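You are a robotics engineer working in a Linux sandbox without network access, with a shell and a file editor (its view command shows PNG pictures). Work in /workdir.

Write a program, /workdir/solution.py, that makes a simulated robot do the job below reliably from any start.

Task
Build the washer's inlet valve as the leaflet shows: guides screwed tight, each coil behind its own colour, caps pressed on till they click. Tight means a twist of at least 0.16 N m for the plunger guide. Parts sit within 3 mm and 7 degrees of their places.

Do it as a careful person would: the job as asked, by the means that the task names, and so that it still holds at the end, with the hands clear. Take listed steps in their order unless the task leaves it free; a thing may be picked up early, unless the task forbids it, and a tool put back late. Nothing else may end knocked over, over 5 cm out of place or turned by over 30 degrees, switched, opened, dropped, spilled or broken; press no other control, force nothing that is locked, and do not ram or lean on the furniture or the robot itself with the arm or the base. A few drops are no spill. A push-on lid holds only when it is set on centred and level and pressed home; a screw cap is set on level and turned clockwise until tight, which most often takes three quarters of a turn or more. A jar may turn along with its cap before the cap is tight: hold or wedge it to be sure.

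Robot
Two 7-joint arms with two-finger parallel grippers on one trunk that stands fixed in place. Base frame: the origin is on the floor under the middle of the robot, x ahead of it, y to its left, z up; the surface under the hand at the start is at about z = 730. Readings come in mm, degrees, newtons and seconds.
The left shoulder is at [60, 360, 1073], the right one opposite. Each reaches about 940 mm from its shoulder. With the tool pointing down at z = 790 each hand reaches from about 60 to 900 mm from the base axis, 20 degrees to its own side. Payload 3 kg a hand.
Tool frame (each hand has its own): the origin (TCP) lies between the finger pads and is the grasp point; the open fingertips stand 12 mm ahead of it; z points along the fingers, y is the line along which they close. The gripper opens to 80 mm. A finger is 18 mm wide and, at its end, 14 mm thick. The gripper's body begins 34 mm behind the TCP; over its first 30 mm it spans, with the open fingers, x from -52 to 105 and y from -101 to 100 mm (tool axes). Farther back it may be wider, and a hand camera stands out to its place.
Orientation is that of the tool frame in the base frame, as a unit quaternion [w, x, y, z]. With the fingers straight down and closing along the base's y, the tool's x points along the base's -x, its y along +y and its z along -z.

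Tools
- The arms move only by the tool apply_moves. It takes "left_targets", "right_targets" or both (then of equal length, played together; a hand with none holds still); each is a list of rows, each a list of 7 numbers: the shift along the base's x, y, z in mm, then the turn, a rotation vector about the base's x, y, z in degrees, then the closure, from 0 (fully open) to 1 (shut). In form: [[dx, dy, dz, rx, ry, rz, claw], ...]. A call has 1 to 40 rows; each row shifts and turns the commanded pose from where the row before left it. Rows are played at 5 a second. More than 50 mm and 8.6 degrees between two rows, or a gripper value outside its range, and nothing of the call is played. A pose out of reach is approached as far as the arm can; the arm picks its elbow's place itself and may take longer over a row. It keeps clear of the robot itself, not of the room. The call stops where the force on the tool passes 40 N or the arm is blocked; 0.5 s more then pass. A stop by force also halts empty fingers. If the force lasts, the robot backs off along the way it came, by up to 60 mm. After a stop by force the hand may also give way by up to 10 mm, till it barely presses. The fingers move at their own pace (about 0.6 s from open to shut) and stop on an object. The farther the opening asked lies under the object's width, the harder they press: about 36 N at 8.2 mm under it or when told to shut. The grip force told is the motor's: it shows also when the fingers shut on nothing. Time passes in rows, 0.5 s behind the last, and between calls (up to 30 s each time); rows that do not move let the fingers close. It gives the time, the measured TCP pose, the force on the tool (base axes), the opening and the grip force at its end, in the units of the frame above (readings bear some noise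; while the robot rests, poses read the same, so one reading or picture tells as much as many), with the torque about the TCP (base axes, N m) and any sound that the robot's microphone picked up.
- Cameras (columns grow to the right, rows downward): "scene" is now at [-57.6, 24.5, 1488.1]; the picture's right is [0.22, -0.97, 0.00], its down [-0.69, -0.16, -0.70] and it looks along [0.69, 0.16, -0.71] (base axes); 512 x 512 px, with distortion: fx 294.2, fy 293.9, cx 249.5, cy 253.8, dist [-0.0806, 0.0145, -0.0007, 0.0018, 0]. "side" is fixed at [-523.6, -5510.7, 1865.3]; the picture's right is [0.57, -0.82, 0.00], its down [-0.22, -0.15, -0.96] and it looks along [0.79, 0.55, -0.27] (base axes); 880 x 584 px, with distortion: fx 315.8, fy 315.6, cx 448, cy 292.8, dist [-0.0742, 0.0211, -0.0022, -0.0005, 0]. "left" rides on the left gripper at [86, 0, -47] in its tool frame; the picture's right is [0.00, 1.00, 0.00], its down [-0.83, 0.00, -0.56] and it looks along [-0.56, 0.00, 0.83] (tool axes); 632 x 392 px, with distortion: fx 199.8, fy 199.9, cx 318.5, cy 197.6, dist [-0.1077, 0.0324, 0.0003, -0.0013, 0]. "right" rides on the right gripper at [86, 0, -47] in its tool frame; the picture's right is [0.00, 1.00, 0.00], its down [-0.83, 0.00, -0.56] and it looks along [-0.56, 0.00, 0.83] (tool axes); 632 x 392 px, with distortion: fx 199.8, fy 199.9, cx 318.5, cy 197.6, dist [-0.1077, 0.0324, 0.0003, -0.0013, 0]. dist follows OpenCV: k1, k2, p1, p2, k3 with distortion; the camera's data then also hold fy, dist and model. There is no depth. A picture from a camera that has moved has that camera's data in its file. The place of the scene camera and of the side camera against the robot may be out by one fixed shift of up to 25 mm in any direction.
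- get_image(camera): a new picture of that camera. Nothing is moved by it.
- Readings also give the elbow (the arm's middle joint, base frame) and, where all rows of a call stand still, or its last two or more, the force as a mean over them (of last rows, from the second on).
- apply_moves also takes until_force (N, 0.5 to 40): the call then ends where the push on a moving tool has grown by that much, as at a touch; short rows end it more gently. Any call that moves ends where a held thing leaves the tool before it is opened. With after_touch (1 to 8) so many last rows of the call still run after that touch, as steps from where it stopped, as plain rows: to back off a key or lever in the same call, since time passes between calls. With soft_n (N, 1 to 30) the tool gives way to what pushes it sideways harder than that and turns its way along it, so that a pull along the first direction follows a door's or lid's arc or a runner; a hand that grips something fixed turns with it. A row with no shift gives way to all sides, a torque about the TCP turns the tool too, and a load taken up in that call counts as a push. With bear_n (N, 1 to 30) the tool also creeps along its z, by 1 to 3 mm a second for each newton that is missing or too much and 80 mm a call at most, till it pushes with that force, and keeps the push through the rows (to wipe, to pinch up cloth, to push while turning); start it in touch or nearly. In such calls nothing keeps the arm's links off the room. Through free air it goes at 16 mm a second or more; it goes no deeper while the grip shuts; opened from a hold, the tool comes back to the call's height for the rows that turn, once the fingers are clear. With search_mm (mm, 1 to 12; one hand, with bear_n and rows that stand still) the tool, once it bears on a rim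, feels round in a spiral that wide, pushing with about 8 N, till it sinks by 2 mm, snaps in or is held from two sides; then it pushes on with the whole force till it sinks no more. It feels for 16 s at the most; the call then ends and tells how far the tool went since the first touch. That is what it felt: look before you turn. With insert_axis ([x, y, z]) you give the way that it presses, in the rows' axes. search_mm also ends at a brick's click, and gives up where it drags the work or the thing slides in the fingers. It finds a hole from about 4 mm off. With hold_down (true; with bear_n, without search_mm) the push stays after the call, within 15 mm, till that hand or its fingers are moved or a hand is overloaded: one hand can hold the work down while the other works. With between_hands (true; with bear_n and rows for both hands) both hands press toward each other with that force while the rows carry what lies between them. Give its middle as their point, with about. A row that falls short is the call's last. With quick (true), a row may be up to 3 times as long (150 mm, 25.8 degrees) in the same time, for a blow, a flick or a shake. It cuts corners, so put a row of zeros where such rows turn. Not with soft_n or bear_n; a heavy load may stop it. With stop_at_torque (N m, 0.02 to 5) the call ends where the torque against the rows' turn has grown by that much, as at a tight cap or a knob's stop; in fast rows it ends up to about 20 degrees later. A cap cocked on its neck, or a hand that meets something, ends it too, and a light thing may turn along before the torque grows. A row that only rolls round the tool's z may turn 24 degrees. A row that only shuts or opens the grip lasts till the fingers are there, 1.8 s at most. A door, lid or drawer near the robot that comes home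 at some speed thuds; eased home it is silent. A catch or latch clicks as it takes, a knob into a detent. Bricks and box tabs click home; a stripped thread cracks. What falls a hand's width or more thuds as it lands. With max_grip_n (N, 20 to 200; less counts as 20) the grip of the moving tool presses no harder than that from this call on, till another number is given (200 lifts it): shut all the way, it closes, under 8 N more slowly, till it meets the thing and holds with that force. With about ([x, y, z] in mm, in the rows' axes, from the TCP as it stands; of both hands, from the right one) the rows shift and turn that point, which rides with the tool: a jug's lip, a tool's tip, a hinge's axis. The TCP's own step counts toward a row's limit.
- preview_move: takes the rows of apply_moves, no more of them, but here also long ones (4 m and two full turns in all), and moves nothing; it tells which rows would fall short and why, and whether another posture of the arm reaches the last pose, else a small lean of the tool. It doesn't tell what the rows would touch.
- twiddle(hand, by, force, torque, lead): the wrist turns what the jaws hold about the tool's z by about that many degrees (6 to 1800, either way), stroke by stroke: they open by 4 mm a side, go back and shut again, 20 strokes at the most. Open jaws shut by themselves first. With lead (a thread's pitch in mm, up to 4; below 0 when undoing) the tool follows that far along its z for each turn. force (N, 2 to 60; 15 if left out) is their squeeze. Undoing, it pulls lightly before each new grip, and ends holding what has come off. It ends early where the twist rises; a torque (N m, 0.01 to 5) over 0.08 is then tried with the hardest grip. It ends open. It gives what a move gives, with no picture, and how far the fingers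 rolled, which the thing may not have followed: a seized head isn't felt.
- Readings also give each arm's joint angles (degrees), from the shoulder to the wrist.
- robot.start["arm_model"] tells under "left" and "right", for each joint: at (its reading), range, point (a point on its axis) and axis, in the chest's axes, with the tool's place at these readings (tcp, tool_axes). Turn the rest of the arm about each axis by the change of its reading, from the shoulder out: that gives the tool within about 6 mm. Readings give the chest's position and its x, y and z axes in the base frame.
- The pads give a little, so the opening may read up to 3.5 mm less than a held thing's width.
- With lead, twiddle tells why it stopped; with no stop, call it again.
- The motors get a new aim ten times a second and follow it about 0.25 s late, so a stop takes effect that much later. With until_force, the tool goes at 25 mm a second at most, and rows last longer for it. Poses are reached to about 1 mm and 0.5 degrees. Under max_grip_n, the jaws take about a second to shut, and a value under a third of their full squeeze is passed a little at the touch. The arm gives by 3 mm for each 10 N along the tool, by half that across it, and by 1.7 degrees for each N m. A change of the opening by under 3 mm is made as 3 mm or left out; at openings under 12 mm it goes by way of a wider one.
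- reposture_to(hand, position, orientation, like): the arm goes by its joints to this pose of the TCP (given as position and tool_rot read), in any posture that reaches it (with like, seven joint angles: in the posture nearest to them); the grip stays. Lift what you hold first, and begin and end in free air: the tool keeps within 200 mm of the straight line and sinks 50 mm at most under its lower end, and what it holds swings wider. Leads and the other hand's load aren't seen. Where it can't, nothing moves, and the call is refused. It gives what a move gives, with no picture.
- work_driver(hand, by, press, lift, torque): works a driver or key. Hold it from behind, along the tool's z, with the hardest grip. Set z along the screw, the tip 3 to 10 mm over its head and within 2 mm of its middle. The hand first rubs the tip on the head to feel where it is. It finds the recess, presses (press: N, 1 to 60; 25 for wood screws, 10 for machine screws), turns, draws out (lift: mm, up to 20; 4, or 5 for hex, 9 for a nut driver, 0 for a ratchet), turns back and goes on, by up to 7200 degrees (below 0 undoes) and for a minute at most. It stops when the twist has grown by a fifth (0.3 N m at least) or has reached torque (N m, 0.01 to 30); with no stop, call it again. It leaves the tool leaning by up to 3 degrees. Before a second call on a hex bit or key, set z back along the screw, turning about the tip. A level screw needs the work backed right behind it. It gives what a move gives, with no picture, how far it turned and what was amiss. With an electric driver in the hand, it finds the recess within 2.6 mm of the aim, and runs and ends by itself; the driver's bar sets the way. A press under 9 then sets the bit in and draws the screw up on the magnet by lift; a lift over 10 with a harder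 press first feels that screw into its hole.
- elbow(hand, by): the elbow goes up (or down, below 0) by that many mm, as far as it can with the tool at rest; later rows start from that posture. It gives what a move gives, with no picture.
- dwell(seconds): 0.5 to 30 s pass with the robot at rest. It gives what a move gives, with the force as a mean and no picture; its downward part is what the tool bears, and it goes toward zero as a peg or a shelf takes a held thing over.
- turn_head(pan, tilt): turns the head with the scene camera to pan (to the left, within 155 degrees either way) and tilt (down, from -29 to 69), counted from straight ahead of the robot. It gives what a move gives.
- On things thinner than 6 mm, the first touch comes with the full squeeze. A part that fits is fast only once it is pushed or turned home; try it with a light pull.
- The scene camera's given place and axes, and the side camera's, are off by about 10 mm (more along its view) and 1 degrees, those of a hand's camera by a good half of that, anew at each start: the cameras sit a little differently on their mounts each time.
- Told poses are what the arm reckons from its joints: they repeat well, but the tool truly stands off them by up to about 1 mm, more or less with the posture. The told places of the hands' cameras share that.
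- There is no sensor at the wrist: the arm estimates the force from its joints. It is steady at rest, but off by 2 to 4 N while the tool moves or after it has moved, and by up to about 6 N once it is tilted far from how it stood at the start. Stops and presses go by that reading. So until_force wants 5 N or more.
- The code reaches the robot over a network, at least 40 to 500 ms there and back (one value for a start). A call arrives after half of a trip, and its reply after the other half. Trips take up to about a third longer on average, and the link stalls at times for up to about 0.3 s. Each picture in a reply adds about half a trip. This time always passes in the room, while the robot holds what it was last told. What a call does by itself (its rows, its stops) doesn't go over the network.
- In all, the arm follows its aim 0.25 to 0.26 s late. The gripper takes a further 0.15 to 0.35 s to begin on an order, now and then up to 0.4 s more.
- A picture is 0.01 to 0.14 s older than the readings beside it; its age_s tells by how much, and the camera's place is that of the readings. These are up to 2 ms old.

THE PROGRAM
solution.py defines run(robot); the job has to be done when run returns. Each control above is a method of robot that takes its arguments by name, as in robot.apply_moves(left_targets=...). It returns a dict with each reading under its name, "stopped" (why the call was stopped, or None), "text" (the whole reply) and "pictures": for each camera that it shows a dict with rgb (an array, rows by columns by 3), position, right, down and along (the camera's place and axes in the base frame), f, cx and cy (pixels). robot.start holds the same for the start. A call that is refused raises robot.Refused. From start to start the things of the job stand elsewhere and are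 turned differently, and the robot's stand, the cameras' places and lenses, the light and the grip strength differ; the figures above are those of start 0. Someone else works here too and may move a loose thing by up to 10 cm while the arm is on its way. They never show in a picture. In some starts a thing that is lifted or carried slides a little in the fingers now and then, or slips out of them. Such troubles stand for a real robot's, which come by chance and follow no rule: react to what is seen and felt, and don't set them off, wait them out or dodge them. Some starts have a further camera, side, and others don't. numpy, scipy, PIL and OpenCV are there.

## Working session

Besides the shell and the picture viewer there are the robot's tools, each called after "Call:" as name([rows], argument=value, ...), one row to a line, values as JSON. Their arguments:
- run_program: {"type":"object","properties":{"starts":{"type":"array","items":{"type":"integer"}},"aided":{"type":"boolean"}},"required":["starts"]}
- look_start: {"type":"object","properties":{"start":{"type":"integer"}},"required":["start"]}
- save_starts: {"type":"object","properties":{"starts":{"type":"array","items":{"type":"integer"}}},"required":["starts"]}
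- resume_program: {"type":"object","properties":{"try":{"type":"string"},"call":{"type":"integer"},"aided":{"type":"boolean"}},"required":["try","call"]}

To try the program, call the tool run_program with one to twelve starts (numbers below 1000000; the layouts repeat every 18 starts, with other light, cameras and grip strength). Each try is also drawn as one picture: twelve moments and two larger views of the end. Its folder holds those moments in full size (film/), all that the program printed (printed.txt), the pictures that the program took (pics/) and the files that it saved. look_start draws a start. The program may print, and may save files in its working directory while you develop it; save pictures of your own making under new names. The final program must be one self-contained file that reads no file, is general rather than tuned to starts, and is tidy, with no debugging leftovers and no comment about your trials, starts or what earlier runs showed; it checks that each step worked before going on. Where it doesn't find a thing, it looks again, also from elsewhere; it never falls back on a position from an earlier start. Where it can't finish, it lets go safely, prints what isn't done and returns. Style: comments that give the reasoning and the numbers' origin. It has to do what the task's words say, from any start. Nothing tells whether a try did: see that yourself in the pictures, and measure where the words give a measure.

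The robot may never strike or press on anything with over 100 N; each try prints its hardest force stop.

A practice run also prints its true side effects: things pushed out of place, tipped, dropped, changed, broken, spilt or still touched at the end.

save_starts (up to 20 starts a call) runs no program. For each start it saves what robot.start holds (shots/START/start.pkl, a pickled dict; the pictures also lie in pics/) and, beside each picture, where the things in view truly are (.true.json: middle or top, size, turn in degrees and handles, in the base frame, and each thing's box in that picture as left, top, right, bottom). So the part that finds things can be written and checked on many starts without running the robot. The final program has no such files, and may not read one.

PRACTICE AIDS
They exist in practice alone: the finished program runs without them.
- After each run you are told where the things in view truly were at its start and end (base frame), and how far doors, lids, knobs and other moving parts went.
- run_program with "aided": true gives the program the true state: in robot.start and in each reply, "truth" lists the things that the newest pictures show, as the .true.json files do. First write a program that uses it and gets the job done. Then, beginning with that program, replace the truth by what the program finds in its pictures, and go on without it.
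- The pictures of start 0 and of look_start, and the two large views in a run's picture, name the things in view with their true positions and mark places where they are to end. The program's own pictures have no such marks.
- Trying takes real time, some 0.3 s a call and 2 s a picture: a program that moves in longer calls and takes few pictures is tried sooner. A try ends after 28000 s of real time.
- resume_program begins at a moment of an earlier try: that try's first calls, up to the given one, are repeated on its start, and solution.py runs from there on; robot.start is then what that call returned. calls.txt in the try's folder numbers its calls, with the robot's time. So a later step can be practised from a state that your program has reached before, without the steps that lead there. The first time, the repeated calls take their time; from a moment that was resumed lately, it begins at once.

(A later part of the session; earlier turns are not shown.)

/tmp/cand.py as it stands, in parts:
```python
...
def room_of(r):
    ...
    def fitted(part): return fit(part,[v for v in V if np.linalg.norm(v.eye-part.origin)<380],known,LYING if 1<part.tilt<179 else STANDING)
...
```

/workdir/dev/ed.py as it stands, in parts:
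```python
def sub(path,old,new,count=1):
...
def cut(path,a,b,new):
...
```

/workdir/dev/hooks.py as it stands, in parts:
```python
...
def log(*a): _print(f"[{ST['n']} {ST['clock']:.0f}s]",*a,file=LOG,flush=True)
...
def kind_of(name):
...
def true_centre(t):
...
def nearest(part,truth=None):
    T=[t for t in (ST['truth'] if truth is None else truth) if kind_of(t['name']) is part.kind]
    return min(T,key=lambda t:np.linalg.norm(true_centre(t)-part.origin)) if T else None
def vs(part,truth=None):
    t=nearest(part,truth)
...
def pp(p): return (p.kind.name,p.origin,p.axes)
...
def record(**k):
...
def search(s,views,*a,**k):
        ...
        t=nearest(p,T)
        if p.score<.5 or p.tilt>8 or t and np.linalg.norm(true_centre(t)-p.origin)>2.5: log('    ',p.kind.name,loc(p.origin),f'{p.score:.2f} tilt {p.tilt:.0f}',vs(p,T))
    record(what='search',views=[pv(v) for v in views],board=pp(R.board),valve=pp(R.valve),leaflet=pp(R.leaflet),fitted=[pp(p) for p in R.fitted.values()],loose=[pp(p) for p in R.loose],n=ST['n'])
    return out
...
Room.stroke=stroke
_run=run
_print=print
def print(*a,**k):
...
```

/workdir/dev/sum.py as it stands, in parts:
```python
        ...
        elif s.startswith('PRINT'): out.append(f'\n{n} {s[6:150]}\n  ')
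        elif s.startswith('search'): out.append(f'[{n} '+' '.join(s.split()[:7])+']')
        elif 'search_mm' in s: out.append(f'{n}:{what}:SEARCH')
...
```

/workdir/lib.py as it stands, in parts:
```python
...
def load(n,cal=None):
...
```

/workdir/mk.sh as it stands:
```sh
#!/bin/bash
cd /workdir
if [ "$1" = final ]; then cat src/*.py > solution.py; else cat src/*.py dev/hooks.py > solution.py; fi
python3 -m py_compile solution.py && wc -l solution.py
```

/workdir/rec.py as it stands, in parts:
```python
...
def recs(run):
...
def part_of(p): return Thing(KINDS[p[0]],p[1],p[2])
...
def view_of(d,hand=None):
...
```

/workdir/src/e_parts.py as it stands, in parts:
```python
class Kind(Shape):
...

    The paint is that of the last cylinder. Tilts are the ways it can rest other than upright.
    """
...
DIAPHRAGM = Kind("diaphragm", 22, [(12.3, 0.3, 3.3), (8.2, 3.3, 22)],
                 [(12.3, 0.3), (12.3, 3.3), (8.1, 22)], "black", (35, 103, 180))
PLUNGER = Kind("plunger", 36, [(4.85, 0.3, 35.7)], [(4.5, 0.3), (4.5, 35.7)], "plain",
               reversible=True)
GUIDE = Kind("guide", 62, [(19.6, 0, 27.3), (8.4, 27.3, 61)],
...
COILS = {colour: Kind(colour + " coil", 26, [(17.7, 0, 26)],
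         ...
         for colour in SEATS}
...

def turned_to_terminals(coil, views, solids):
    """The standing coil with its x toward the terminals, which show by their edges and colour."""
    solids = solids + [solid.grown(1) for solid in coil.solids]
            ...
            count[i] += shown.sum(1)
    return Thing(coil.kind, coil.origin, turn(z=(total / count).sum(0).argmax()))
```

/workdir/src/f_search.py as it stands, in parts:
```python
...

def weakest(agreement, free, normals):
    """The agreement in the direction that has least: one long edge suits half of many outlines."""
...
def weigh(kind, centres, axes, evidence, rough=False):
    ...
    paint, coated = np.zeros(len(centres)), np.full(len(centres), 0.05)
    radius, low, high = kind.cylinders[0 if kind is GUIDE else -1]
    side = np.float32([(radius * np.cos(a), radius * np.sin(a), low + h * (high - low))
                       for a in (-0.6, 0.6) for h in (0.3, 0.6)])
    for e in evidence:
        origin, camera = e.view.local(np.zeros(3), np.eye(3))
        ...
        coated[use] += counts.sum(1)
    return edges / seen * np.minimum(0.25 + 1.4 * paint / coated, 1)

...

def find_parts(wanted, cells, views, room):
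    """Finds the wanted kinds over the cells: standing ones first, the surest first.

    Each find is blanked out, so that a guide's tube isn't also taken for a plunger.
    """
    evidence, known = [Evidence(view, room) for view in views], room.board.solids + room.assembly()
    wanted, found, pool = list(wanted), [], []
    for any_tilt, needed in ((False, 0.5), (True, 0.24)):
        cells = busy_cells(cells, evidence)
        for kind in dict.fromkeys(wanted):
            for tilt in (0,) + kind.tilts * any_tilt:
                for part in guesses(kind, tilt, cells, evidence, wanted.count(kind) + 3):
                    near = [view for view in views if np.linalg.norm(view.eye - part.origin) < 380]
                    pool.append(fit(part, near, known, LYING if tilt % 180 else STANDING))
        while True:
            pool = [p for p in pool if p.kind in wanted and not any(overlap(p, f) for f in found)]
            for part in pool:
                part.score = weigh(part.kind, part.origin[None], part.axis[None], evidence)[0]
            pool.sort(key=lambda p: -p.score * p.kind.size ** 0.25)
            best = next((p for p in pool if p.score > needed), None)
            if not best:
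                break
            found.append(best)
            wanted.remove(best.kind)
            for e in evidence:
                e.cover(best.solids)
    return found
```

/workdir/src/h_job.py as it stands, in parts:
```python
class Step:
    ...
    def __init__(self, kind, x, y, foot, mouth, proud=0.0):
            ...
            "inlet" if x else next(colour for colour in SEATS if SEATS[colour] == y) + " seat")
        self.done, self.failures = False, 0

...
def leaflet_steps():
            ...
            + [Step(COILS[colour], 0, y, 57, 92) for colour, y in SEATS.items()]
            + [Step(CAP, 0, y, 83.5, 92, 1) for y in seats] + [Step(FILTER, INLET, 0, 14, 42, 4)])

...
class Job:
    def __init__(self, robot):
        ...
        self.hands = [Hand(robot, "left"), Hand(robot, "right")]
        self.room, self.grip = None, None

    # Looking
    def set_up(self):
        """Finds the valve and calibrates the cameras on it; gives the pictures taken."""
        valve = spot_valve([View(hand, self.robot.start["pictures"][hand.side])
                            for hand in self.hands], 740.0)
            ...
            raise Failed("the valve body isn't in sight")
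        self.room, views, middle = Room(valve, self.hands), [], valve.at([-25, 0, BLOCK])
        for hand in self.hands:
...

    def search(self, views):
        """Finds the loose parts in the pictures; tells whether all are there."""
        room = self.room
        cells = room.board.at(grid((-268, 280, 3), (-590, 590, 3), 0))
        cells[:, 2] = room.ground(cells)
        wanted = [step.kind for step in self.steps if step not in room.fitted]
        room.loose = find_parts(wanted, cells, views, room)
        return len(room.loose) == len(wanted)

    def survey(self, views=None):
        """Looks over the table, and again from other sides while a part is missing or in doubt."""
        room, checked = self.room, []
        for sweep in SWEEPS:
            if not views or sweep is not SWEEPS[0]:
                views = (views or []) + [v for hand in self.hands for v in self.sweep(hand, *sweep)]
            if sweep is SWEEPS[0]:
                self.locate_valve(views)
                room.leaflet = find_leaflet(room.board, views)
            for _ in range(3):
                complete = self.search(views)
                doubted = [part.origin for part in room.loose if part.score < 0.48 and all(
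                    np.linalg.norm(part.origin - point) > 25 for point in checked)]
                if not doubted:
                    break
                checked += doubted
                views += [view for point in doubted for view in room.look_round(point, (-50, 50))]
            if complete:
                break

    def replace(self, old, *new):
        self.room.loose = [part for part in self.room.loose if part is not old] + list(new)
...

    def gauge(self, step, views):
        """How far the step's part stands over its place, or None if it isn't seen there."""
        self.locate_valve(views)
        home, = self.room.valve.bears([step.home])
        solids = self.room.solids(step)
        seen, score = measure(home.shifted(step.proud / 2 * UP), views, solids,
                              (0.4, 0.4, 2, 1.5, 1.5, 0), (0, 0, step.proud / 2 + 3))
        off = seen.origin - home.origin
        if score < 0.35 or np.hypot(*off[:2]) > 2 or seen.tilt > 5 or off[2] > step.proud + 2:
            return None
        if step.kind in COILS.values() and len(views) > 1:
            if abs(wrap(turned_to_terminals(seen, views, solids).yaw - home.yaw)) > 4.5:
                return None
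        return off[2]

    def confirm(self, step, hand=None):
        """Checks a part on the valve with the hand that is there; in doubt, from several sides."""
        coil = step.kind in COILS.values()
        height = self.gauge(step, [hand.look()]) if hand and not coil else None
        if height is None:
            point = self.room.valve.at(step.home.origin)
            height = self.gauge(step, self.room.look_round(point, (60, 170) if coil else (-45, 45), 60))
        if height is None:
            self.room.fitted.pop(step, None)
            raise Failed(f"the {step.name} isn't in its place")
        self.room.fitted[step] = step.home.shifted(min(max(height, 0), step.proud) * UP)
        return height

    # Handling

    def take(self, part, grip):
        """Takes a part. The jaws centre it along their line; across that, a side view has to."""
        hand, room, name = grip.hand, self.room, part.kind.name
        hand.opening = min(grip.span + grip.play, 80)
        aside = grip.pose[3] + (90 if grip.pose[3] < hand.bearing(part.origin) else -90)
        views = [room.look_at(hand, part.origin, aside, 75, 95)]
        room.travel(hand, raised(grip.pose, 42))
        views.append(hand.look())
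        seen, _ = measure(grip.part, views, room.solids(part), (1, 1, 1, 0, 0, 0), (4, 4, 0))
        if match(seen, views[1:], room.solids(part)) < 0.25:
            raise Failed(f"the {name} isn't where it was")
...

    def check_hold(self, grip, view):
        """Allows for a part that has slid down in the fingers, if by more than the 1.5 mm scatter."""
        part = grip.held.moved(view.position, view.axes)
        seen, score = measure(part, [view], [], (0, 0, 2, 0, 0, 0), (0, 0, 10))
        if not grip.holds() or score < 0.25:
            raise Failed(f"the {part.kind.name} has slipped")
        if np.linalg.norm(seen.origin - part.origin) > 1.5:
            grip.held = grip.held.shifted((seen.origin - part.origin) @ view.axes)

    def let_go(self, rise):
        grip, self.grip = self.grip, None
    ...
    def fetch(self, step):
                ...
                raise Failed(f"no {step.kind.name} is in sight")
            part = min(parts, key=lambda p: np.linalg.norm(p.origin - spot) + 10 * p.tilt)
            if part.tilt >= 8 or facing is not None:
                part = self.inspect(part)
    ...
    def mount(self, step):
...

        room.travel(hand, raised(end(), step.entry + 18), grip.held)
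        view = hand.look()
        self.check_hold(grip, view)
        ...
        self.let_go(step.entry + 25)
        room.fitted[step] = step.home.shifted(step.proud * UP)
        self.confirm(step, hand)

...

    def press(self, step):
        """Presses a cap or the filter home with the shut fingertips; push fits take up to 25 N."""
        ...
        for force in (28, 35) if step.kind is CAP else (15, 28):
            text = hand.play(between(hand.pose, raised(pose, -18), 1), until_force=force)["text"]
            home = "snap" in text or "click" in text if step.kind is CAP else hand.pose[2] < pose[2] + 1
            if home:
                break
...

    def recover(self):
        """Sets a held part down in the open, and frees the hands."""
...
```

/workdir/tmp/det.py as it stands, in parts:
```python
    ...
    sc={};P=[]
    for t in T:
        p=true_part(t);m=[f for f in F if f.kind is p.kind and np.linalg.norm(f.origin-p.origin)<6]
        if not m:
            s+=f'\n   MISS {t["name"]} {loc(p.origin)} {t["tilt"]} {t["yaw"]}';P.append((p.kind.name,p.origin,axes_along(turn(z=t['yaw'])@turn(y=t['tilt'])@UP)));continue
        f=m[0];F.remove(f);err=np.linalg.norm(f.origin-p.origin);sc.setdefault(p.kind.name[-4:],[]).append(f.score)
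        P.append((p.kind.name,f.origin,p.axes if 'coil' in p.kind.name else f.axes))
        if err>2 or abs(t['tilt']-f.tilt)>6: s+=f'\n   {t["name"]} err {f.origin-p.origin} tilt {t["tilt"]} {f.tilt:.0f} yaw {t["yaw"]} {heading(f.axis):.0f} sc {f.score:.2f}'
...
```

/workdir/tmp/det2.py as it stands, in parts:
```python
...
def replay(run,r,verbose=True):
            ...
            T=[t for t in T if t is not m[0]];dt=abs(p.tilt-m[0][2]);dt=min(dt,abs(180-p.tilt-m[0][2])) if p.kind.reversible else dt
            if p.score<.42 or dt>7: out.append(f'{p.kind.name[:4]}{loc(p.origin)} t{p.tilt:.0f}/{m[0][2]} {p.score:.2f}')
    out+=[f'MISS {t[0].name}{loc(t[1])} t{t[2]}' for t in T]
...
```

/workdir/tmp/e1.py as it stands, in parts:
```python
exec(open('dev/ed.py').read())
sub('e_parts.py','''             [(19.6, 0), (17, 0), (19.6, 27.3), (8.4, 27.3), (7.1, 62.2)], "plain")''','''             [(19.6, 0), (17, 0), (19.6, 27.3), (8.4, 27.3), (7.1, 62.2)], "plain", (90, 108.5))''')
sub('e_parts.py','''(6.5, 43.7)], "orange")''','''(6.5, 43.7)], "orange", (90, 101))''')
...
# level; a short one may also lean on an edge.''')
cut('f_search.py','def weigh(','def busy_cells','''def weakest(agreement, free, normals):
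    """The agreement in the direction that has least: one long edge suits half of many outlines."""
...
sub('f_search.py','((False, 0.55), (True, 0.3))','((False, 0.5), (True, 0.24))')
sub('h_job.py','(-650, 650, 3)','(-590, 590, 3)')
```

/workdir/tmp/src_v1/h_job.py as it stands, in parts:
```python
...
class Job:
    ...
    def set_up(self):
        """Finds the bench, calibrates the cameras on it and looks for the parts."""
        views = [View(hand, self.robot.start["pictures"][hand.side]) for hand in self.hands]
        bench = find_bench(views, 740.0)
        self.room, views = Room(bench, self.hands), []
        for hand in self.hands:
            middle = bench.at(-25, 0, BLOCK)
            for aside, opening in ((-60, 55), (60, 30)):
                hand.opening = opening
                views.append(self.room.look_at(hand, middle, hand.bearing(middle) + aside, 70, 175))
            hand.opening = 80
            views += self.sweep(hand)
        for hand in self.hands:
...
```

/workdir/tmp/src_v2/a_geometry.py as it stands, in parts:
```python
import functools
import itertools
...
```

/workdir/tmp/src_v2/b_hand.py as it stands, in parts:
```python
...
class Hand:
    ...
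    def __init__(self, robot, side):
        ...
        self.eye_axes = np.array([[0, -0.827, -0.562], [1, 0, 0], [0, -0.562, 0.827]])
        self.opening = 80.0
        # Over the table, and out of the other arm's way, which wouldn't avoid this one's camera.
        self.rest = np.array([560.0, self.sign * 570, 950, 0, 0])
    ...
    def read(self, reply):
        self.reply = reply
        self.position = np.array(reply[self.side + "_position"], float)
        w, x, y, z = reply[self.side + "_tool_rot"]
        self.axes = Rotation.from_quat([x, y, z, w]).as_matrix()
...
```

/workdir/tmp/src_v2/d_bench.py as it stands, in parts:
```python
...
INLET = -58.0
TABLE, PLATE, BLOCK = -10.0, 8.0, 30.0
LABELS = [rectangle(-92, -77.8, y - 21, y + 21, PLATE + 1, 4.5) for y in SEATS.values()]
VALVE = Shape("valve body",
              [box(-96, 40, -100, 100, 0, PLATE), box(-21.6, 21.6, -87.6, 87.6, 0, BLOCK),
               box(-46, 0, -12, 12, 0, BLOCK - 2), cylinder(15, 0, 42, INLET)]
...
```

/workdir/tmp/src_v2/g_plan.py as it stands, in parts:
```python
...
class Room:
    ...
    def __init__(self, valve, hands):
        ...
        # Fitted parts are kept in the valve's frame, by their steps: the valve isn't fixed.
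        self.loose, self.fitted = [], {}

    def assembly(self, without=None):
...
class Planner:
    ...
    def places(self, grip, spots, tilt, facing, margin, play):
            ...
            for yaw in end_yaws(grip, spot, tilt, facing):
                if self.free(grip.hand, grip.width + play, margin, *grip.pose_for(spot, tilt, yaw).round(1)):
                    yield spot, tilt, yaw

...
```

```bash
cd /workdir && cat > tmp/e2.py <<'E'
exec(open('dev/ed.py').read())
cut('f_search.py','def find_parts(',None,'''def find_parts(wanted, cells, views, room):
    """Finds the wanted kinds over the cells: standing ones, then lying ones, then leaning ones.

    Each find is blanked out, so that a guide's tube isn't also taken for a plunger. Real parts
    score 0.4 to 0.8; shadows and lettering stay under 0.3, and so may a half hidden plunger.
    """
    evidence, known = [Evidence(view, room) for view in views], room.board.solids + room.assembly()
    wanted, found, pool = list(wanted), [], []
    for stage, needed in enumerate((0.5, 0.4, 0.22)):
        cells = busy_cells(cells, evidence)
        for kind in dict.fromkeys(wanted):
            places, count = cells, wanted.count(kind) + 3
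            if stage == 2:
                near = np.zeros(len(cells), bool)
                for part in [part for part in pool if part.kind is kind][:count]:
                    near |= np.linalg.norm((cells - part.origin)[:, :2], axis=1) < 10
                places, count = np.vstack([cells[near] + lift * UP for lift in (-5, 0, 5)]), 1
            for tilt in ([0], [0, *kind.tilts], range(15, 90 if kind.reversible else 180, 15))[stage]:
                for part in guesses(kind, tilt, places, evidence, count):
                    near = [view for view in views if np.linalg.norm(view.eye - part.origin) < 380]
                    pool.append(fit(part, near, known, LYING if tilt % 180 else STANDING))
        while True:
            pool = [p for p in pool if p.kind in wanted and not any(overlap(p, f) for f in found)]
            for part in pool:
                part.score = weigh(part.kind, part.origin[None], part.axis[None], evidence)[0]
            pool.sort(key=lambda p: -p.score * p.kind.size ** 0.25 * 0.7 ** room.tries(p))
            best = next((p for p in pool if p.score > needed and (stage == 2 or not room.tries(p))), None)
            if not best:
                break
            found.append(best)
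            wanted.remove(best.kind)
            for e in evidence:
                e.cover(best.solids)
    return found
''')
sub('f_search.py','''def weakest(''','''def painted(paint):
    """What a score is worth where the colours suit the paint so well; in shade 0.5 is usual."""
    return np.minimum(0.25 + 1.4 * paint, 1)


def weakest(''')
sub('f_search.py','np.minimum(0.25 + 1.4 * paint / coated, 1)','painted(paint / coated)')
sub('g_plan.py','''        self.loose, self.fitted = [], {}
''','''        self.loose, self.fitted, self.tried = [], {}, []

    def tries(self, part):
        """How often the hand has gone for this part at this place; it may be a shadow."""
        return sum(old.kind is part.kind and np.linalg.norm(old.origin - part.origin) < 8
                   for old in self.tried)
''')
sub('g_plan.py','''                if self.free(grip.hand, grip.width + play, margin, *grip.pose_for(spot, tilt, yaw).round(1)):
''','''                # Beside a lying part, the tips come as near the ground as they were when they took it.
                pose = raised(grip.pose_for(spot, tilt, yaw), 2 * bool(tilt))
                if self.free(grip.hand, grip.width + play, margin, *pose.round(1)):
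''')
sub('e_parts.py','def turned_to_terminals(coil, views, solids):\n    """The standing coil with its x toward the terminals, which show by their edges and colour."""',
 '''def turned_to_terminals(coil, views, solids, trust=0.0):
    """The standing coil with its x toward the terminals, which show by their edges and colour.

    They score 0.5 to 1. Trust is added at the heading that the coil is thought to have.
    """''')
sub('e_parts.py','''    return Thing(coil.kind, coil.origin, turn(z=(total / count).sum(0).argmax()))''','''    score = (total / count).sum(0) + trust * (np.abs(wrap(np.arange(360) - coil.yaw)) < 4)
    return Thing(coil.kind, coil.origin, turn(z=score.argmax()))''')
sub('b_hand.py','''        self.opening = 80.0
''','''        self.opening, self.snaps = 80.0, 0
''')
sub('b_hand.py','''        self.reply = reply
''','''        self.reply = reply
        self.snaps += any(sound in reply["text"] for sound in ("heard: snap", "heard: click"))
''')
sub('h_job.py','14, 42, 4)','14, 42, 6.5)')
sub('h_job.py','self.done, self.failures = False, 0','self.done, self.failures, self.snaps = False, 0, 0')
cut('h_job.py','''        valve = spot_valve([View(hand''','''        self.room, views, middle''','''        views = [View(hand, self.robot.start["pictures"][hand.side]) for hand in self.hands]
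        valve = spot_valve(views, BOARD_HEIGHT)
        # The hands start high over everything; moving along x keeps them apart.
        for hand, x in itertools.product(self.hands, (450, 300, 700)):
            if not valve:
                hand.go(hand.drawn_in(np.r_[x, hand.pose[1:]]))
                valve = spot_valve([hand.look()], BOARD_HEIGHT)
        if not valve:
            raise Failed("the valve body isn't in sight")
''')
sub('d_bench.py','''TABLE, PLATE, BLOCK = -10.0, 8.0, 30.0
''','''TABLE, PLATE, BLOCK = -10.0, 8.0, 30.0
# The task gives the table's height roughly; calibration finds the true one.
BOARD_HEIGHT = 730 - TABLE
''')
cut('h_job.py','    def search(','    def replace(','''    def search(self, views):
        """Finds the loose parts in the pictures; tells whether it is sure of all."""
        room = self.room
        cells = room.board.at(grid((-268, 280, 3), (-590, 590, 3), 0))
        cells[:, 2] = room.ground(cells)
        wanted = [step.kind for step in self.steps if step not in room.fitted]
        room.loose = find_parts(wanted, cells, views, room)
        return sum(part.score * 0.7 ** room.tries(part) > 0.33 for part in room.loose) == len(wanted)

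    def survey(self, views=None):
        """Looks over the table, and again from other sides while a part is missing or in doubt."""
        room, checked = self.room, []
        for sweep in SWEEPS:
            if not views or sweep is not SWEEPS[0]:
                views = (views or []) + [v for hand in self.hands for v in self.sweep(hand, *sweep)]
            if sweep is SWEEPS[0]:
                self.locate_valve(views)
                room.leaflet = find_leaflet(room.board, views)
            for _ in range(3):
                sure = self.search(views)
                doubted = [part.origin for part in room.loose if part.score < 0.37 and all(
                    np.linalg.norm(part.origin - point) > 25 for point in checked)]
                if not doubted:
                    break
                checked += doubted
                views += [view for point in doubted for view in room.look_round(point, (-50, 50))]
            if sure:
                break

''')
cut('h_job.py','    def gauge(','    # Handling','''    def gauge(self, step, views):
        """How far the step's part stands over its place, or None if it isn't seen there.

        Edges alone won't do: an empty inlet has the filter's rim, and a guide's tube the cap's.
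        """
        room = self.room
        home, = room.valve.bears([step.home])
        solids = room.solids(step)
        seen, score = measure(home.shifted(step.proud / 2 * UP), views, solids,
                              (0.4, 0.4, 2, 1.5, 1.5, 0), (0, 0, step.proud / 2 + 3))
        coat = seen.solids[-1].points(3)
        paint = np.hstack([Evidence(view, room).paint(view.pixels(coat), step.kind.paint)[
            view.shows(coat, solids + seen.solids)] for view in views])
        off = seen.origin - home.origin
        if (not len(paint) or score * painted(paint.mean()) < 0.3 or np.hypot(*off[:2]) > 2
                or seen.tilt > 5 or off[2] > step.proud + 2.5):
            return None
        # On the valve, the outlet pipes behind the terminals score nearly as high as these.
        if step.kind in COILS.values() and len(views) > 1:
            if abs(wrap(turned_to_terminals(seen, views, solids, 0.3).yaw - home.yaw)) > 5:
                return None
        return off[2]

    def confirm(self, step, views):
        """Checks a part on the valve in the given pictures; in doubt, in near ones from two sides."""
        room = self.room
        self.locate_valve(views)
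        height = self.gauge(step, views)
        if height is None:
            views = room.look_round(room.valve.at(step.home.origin), (-45, 45), 60)
            self.locate_valve(views)
            height = self.gauge(step, views)
        if height is None:
            room.fitted.pop(step, None)
            step.done = False
            raise Failed(f"the {step.name} isn't in its place")
        room.fitted[step] = step.home.shifted(min(max(height, 0), step.proud) * UP)
        return height

    def review(self, steps):
        """Sees which of these steps' parts are on the valve; a guide hides what is under it."""
        room = self.room
        views = room.look_round(room.valve.at(BLOCK * UP), (-50, 50, 170), 70, 130)
        for step in reversed(steps):
            hid = step.kind in (DIAPHRAGM, PLUNGER) and any(
                over.kind is GUIDE and over.spot[1] == step.spot[1] for over in room.fitted)
            if not hid:
                with contextlib.suppress(Failed):
                    self.confirm(step, views)

''')
sub('a_geometry.py','import functools','import contextlib\nimport functools')
s=open('src/h_job.py').read().replace('self.confirm(step, hand)','self.confirm(step, [hand.look()])');open('src/h_job.py','w').write(s)
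cut('h_job.py','    def check_hold(','    def let_go','''    def check_hold(self, grip, view):
        """Allows for a part that has slid down in the fingers, if by more than the 1.5 mm scatter."""
        part = grip.held.moved(view.position, view.axes)
        seen, score = measure(part, [view], [], (0, 0, 2, 0, 0, 0), (0, 0, 10))
        if not grip.holds() or score < 0.25:
            raise Failed(f"the {part.kind.name} has slipped")
        if seen.origin[2] < part.origin[2] - 1.5:
            grip.held = grip.held.shifted((seen.origin - part.origin) @ view.axes)

''')
sub('h_job.py','''            part = min(parts, key=lambda p: np.linalg.norm(p.origin - spot) + 10 * p.tilt)
''','''            part = min(parts, key=lambda p: (room.tries(p), p.tilt >= 8, np.linalg.norm(p.origin - spot)))
            room.tried.append(part)
''')
sub('h_job.py','''        room.travel(hand, raised(end(), step.entry + 18), grip.held)
''','''        step.snaps = self.snaps()
        room.travel(hand, raised(end(), step.entry + 18), grip.held)
''')
sub('h_job.py','''            text = hand.play(between(hand.pose, raised(pose, -18), 1), until_force=force)["text"]
            home = "snap" in text or "click" in text if step.kind is CAP else hand.pose[2] < pose[2] + 1
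''','''            hand.play(between(hand.pose, raised(pose, -18), 1), until_force=force)
            home = self.snaps() > step.snaps if step.kind is CAP else hand.pose[2] < pose[2] + 1
''')
sub('h_job.py','''    def press(self''','''    def snaps(self):
        return sum(hand.snaps for hand in self.hands)

    def press(self''')
cut('h_job.py','    def recover(',None,'''    def free_hands(self):
        """Sets a held part down in the open, or else where it was, and lifts the hands clear."""
        grip = self.grip
        if grip and grip.holds():
            with contextlib.suppress(*self.troubles):
                planner = Planner(self.room, grip.part)
                if place := planner.way_down(grip, list(self.room.free_spots(grip.part))):
                    self.set_down(place)
        if self.grip and grip.holds():
            self.room.travel(grip.hand, raised(grip.pose, 25), grip.held)
            grip.hand.feel_to(grip.pose, 1.2, 6)
        self.grip = None
        for hand in self.hands:
            if not hand.resting():
                hand.jaws(hand.opening or hand.gap + 10)
                hand.go(raised(hand.pose, 50))

    def perform(self, step):
        for hand in self.hands:
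            if hand.crooked():
                self.room.park(hand)
        if step not in self.room.fitted:
            self.mount(step)
        if step.kind is GUIDE:
            self.screw(step)
        if step.kind in (CAP, FILTER):
            self.press(step)
        step.done = True

    def pending(self):
        """The first step that is open. One that can't be made fast doesn't hold up the others."""
        return next((step for step in self.steps if not step.done
                     and (step.failures < 3 or step not in self.room.fitted)), None)

    def work(self):
        """Goes through the steps; after any failure, it takes stock of the valve and the table."""
        views, shaken = self.set_up(), False
        self.survey(views)
        while (step := self.pending()) and step.failures < 6:
            try:
                if shaken:
                    self.free_hands()
                    self.review([other for other in self.steps if other in (step, *self.room.fitted)])
                    self.survey()
                else:
                    self.perform(step)
                    if not self.pending():
                        self.review(self.steps)
                shaken = False
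            except self.troubles as trouble:
                print(f"{step.name}: {trouble}")
                step.failures += 1
                shaken = True

    def withdraw(self):
        self.free_hands()
        for hand in self.hands:
            self.room.park(hand)


def run(robot):
    job = Job(robot)
    for stage in (job.work, job.withdraw):
        try:
            if job.room or stage == job.work:
                stage()
        except job.troubles as trouble:
            print(f"Stopped: {trouble}")
    left = [step.name for step in job.steps if not step.done]
    print("Not done: " + ", ".join(left) if left else "The valve is built.")
''')
sub('h_job.py','''        self.room, self.grip = None, None
''','''        self.room, self.grip, self.troubles = None, None, (Failed, robot.Refused)
''')
E
python3 tmp/e2.py && python3 - <<'E'
import pickle
s=pickle.load(open('/workdir/shots/0/start.pkl','rb'));print(list(s.keys()));print(s['text'][:300])
E
grep -h "heard" runs/022_start38/log.txt | cut -c150-330 | head -2;  grep -h "thud" runs/02*/log.txt | cut -c1-330
```

```text
['stopped', 'text', 'clock', 'left_position', 'left_tool_rot', 'left_force', 'left_moment', 'left_finger_gap', 'left_gripper_force', 'left_joint angles', 'left_elbow', 'right_position', 'right_tool_rot', 'right_force', 'right_moment', 'right_finger_gap', 'right_gripper_force', 'right_joint angles', 'right_elbow', 'chest position', 'chest axes', 'head pan, tilt', 'pictures', 'arm_model']
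clock: 0.0
left_position: [591.1, 366.0, 1053.2]
left_tool_rot: [-0.001, 0.0, 1.0, 0.0]
left_force: [0.0, -0.1, 0.1]
left_moment: [0.01, 0.0, 0.0]
left_finger_gap: 80.0
left_gripper_force: 0.1
left_joint angles: [-0.5, -1.7, -0.2, 123.3, 0.0, 58.5, -0.7]
left_elbow: [133.1, 360.9, 1391.0]
right_posi
 as was asked ['heard: snap']
 as was asked ['heard: snap']
[609 1226s]    r apply {} z 784.6 gap 21.6 F [0.5, -0.7, 0.8] M [0.07, -0.12, 0.16]  ['heard: thud, thud']
```

```bash
cd /workdir && cat > tmp/e3.py <<'E'
exec(open('dev/ed.py').read())
sub('h_job.py','''        room.fitted[step] = step.home.shifted(step.proud * UP)
        self.confirm(step, [hand.look()])''','''        room.fitted[step] = step.home.shifted(step.proud * UP)
        self.confirm(step, self.look_near(step) if step.kind in COILS.values() else [hand.look()])''')
sub('h_job.py','''            views = room.look_round(room.valve.at(step.home.origin), (-45, 45), 60)
''','''            views = self.look_near(step)
''')
sub('h_job.py','''    def confirm(''','''    def look_near(self, step):
        """Pictures of a step's place from two sides; a coil's terminals only show from behind."""
        asides = (60, 170) if step.kind in COILS.values() else (-45, 45)
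        return self.room.look_round(self.room.valve.at(step.home.origin), asides, 60)

    def confirm(''')
s=open('dev/hooks.py').read()
s=s.replace("_run=run\n","""DROP=0.0
_cross=Room.cross;RNG=np.random.default_rng()
def cross(s,hand,goal,load=None):
    if load is None or traceback.extract_stack()[-3].name!='mount' or RNG.random()>=DROP: return _cross(s,hand,goal,load)
    def go(*stops):
        poses=[hand.pose]
        for stop in stops: poses+=between(poses[-1],stop)
        k=int(RNG.integers(3,len(poses)+2));poses+=[poses[-1]]*4
        if k>36: k=36
        rows,aim=hand.rows(poses[1:k+3])
        for r in rows[hand.side+'_targets'][-3:]: r[6]=1-min(80,hand.gap+12)/80
        log('INJECT drop of',load.kind.name,'at',(poses[k][:3]-s.valve.origin)@s.valve.axes)
        hand.read(hand.robot.apply_moves(**rows));hand.aim=(hand.position,hand.axes) if hand.reply['stopped'] else aim
        hand.opening=min(80,hand.gap+12);hand.stay(4);hand.jaws(0)
        raise Failed('dropped on purpose')
    hand.go=go
    try: _cross(s,hand,goal,load)
    finally: del hand.go
Room.cross=cross
_gauge=Job.gauge
def gauge(s,step,views):
    out=_gauge(s,step,views)
    if out is None: log('  gauge NONE',step.name)
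    return out
Job.gauge=gauge
_run=run
""")
s=s.replace("""    record(what='search',""","""    seen={}
    for t in T:
        if kind_of(t['name']) not in (None,VALVE): seen[t['name'],tuple(np.round(np.array(t['centre'])/8))]=t
    for t in seen.values():
        if all(p.kind is not kind_of(t['name']) or np.linalg.norm(p.origin-true_centre(t))>5 for p in R.loose+R.valve.bears(R.fitted.values())): log('     MISS',t['name'],(true_centre(t)-R.valve.origin)@R.valve.axes,'tilt',t['tilt'])
    record(what='search',""").replace("if p.score<.5 or","if p.score<.42 or")
s=s.replace("    return m\nPlanner.move","    if not m: record(what='plan',views=[],part=pp(part),args=(a,k),board=pp(room.board),valve=pp(room.valve),leaflet=pp(room.leaflet),fitted=[pp(p) for p in room.fitted.values()],loose=[pp(p) for p in room.loose if p is not part],n=ST['n'])\n    return m\nPlanner.move")
open('dev/hooks.py','w').write(s)
s=open('dev/sum.py').read()
s=s.replace("        elif s.startswith('search')","        elif s.startswith(('INJECT','MISS','gauge NONE')): out.append(f'{n} {s[:80]};')\n        elif s.startswith('search')").replace("' '.join(s.split()[:7])","'/'.join(s.split()[1:7:2])")
open('dev/sum.py','w').write(s)
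E
python3 tmp/e3.py; cat > tmp/gauge2.py <<'E'
"""scores of the new gauge for present parts and for empty seats"""
from rec import *
from collections import defaultdict
from cand import room_of
def sc(step,views,room):
    home,=room.valve.bears([step.home]);solids=room.solids(step)
    seen,score=measure(home.shifted(step.proud/2*UP),views,solids,(0.4,0.4,2,1.5,1.5,0),(0,0,step.proud/2+3))
    coat=seen.solids[-1].points(3)
    paint=np.hstack([Evidence(v,room).paint(v.pixels(coat),step.kind.paint)[v.shows(coat,solids+seen.solids)] for v in views])
    return round(float(score*painted(paint.mean() if len(paint) else 0)),2)
P,N=defaultdict(list),defaultdict(list)
for run in sys.argv[1:]:
    R=recs(run);room=room_of([r for r in R if r['what']=='search'][0]);steps=leaflet_steps()
    for r in R:
        if r['what']=='locate_valve': room.valve=part_of(r['seen'])
        if r['what']=='gauge':
            p=part_of(r['part']);i=min((i for i,s in enumerate(steps) if s.kind is p.kind),key=lambda i:np.linalg.norm(room.valve.at(steps[i].home.origin)-p.origin))
            V=[view_of(d) for d in r['views']];room.fitted={s:s.home for s in steps[:i+1]}
            P[p.kind.name.split()[-1]].append(sc(steps[i],V,room))
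            for j in (i+1,i+3):
                if j<16 and (j<15 or i>11) and (j==i+3 or j%3 or j==15): N[steps[j].kind.name.split()[-1]].append(sc(steps[j],V,room))
for k in P: print(k,len(P[k]),sorted(P[k])[:8],'| empty',sorted(N[k])[::-1][:8])
E
export PYTHONPATH=$PYTHONPATH:tmp; python3 tmp/gauge2.py 022_start38 022_start44 022_start45 022_start50 020_start36 020_start37 020_start48
```

```text
diaphragm 21 [0.45, 0.5, 0.51, 0.51, 0.53, 0.53, 0.55, 0.55] | empty [0.06, 0.01, 0.0, -0.0, -0.0, -0.01, -0.01, -0.02]
plunger 23 [0.43, 0.55, 0.56, 0.56, 0.57, 0.58, 0.58, 0.58] | empty [0.14, 0.11, 0.07, 0.07, 0.07, 0.06, 0.05, 0.04]
guide 68 [0.41, 0.43, 0.44, 0.44, 0.45, 0.45, 0.45, 0.45] | empty [0.15, 0.13, 0.12, 0.11, 0.11, 0.08, 0.08, 0.07]
coil 21 [0.27, 0.28, 0.29, 0.32, 0.32, 0.32, 0.32, 0.33] | empty [0.09, 0.09, 0.09, 0.08, 0.07, 0.07, 0.07, 0.06]
cap 36 [0.42, 0.47, 0.49, 0.49, 0.5, 0.5, 0.51, 0.53] | empty [0.16, 0.15, 0.15, 0.14, 0.13, 0.12, 0.12, 0.11]
filter 10 [0.39, 0.46, 0.5, 0.51, 0.55, 0.61, 0.64, 0.64] | empty [0.2, 0.12, 0.11, 0.1, 0.1, 0.08, 0.08, 0.07]
```

```bash
cd /workdir && cat > tmp/e4.py <<'E'
exec(open('dev/ed.py').read())
sub('f_search.py','''    radius, low, high = kind.cylinders[0 if kind is GUIDE else -1]
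    side = np.float32([(radius * np.cos(a), radius * np.sin(a), low + h * (high - low))
                       for a in (-0.6, 0.6) for h in (0.3, 0.6)])
''','''    side = coat(kind, (-35, 35))
''')
sub('f_search.py','''def painted(''','''def coat(kind, angles):
    """Points on a part's painted side: on its uppermost cylinder, but on a guide's nut."""
    radius, low, high = kind.cylinders[0 if kind is GUIDE else -1]
    return np.float32([turn(z=angle) @ (radius, 0, low + share * (high - low))
                       for angle in angles for share in (0.3, 0.6)])


def painted(''')
sub('e_parts.py','    The paint is that of the last cylinder. Tilts are','    Tilts are')
sub('h_job.py','''        coat = seen.solids[-1].points(3)
        paint = np.hstack([Evidence(view, room).paint(view.pixels(coat), step.kind.paint)[
            view.shows(coat, solids + seen.solids)] for view in views])
''','''        side = seen.at(coat(step.kind, range(0, 360, 15)))
        paint = np.hstack([Evidence(view, room).paint(view.pixels(side), step.kind.paint)[
            view.shows(side, solids + seen.solids)] for view in views])
''')
s=open('tmp/gauge2.py').read().replace("    coat=seen.solids[-1].points(3)","    side=seen.at(coat(step.kind,range(0,360,15)))").replace("pixels(coat)","pixels(side)").replace("shows(coat","shows(side");open('tmp/gauge2.py','w').write(s)
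E
python3 tmp/e4.py;export PYTHONPATH=$PYTHONPATH:tmp; python3 tmp/gauge2.py 022_start38 022_start44 022_start45 022_start50 020_start36 020_start37 020_start48; sed -i 's/^DROP=.*/DROP=0.3/' dev/hooks.py; ./mk.sh
```

```text
diaphragm 21 [0.48, 0.51, 0.51, 0.54, 0.55, 0.55, 0.56, 0.56] | empty [0.06, 0.01, 0.0, -0.0, -0.0, -0.01, -0.01, -0.02]
plunger 23 [0.43, 0.55, 0.56, 0.56, 0.57, 0.58, 0.58, 0.58] | empty [0.14, 0.08, 0.06, 0.05, 0.05, 0.05, 0.04, 0.04]
guide 68 [0.41, 0.43, 0.44, 0.44, 0.45, 0.45, 0.45, 0.45] | empty [0.15, 0.13, 0.12, 0.11, 0.11, 0.08, 0.08, 0.07]
coil 21 [0.36, 0.4, 0.4, 0.45, 0.46, 0.46, 0.46, 0.47] | empty [0.09, 0.08, 0.08, 0.08, 0.08, 0.07, 0.07, 0.06]
cap 36 [0.42, 0.48, 0.49, 0.49, 0.5, 0.51, 0.51, 0.53] | empty [0.16, 0.16, 0.15, 0.14, 0.13, 0.13, 0.12, 0.11]
filter 10 [0.43, 0.47, 0.53, 0.54, 0.59, 0.61, 0.64, 0.65] | empty [0.2, 0.11, 0.11, 0.1, 0.1, 0.08, 0.08, 0.07]
1791 solution.py
```

```bash
cd /workdir && sed -i 's/painted(paint.mean()) < 0.3 /painted(paint.mean()) < 0.26 /' src/h_job.py && ./mk.sh
```

```text
1791 solution.py
```

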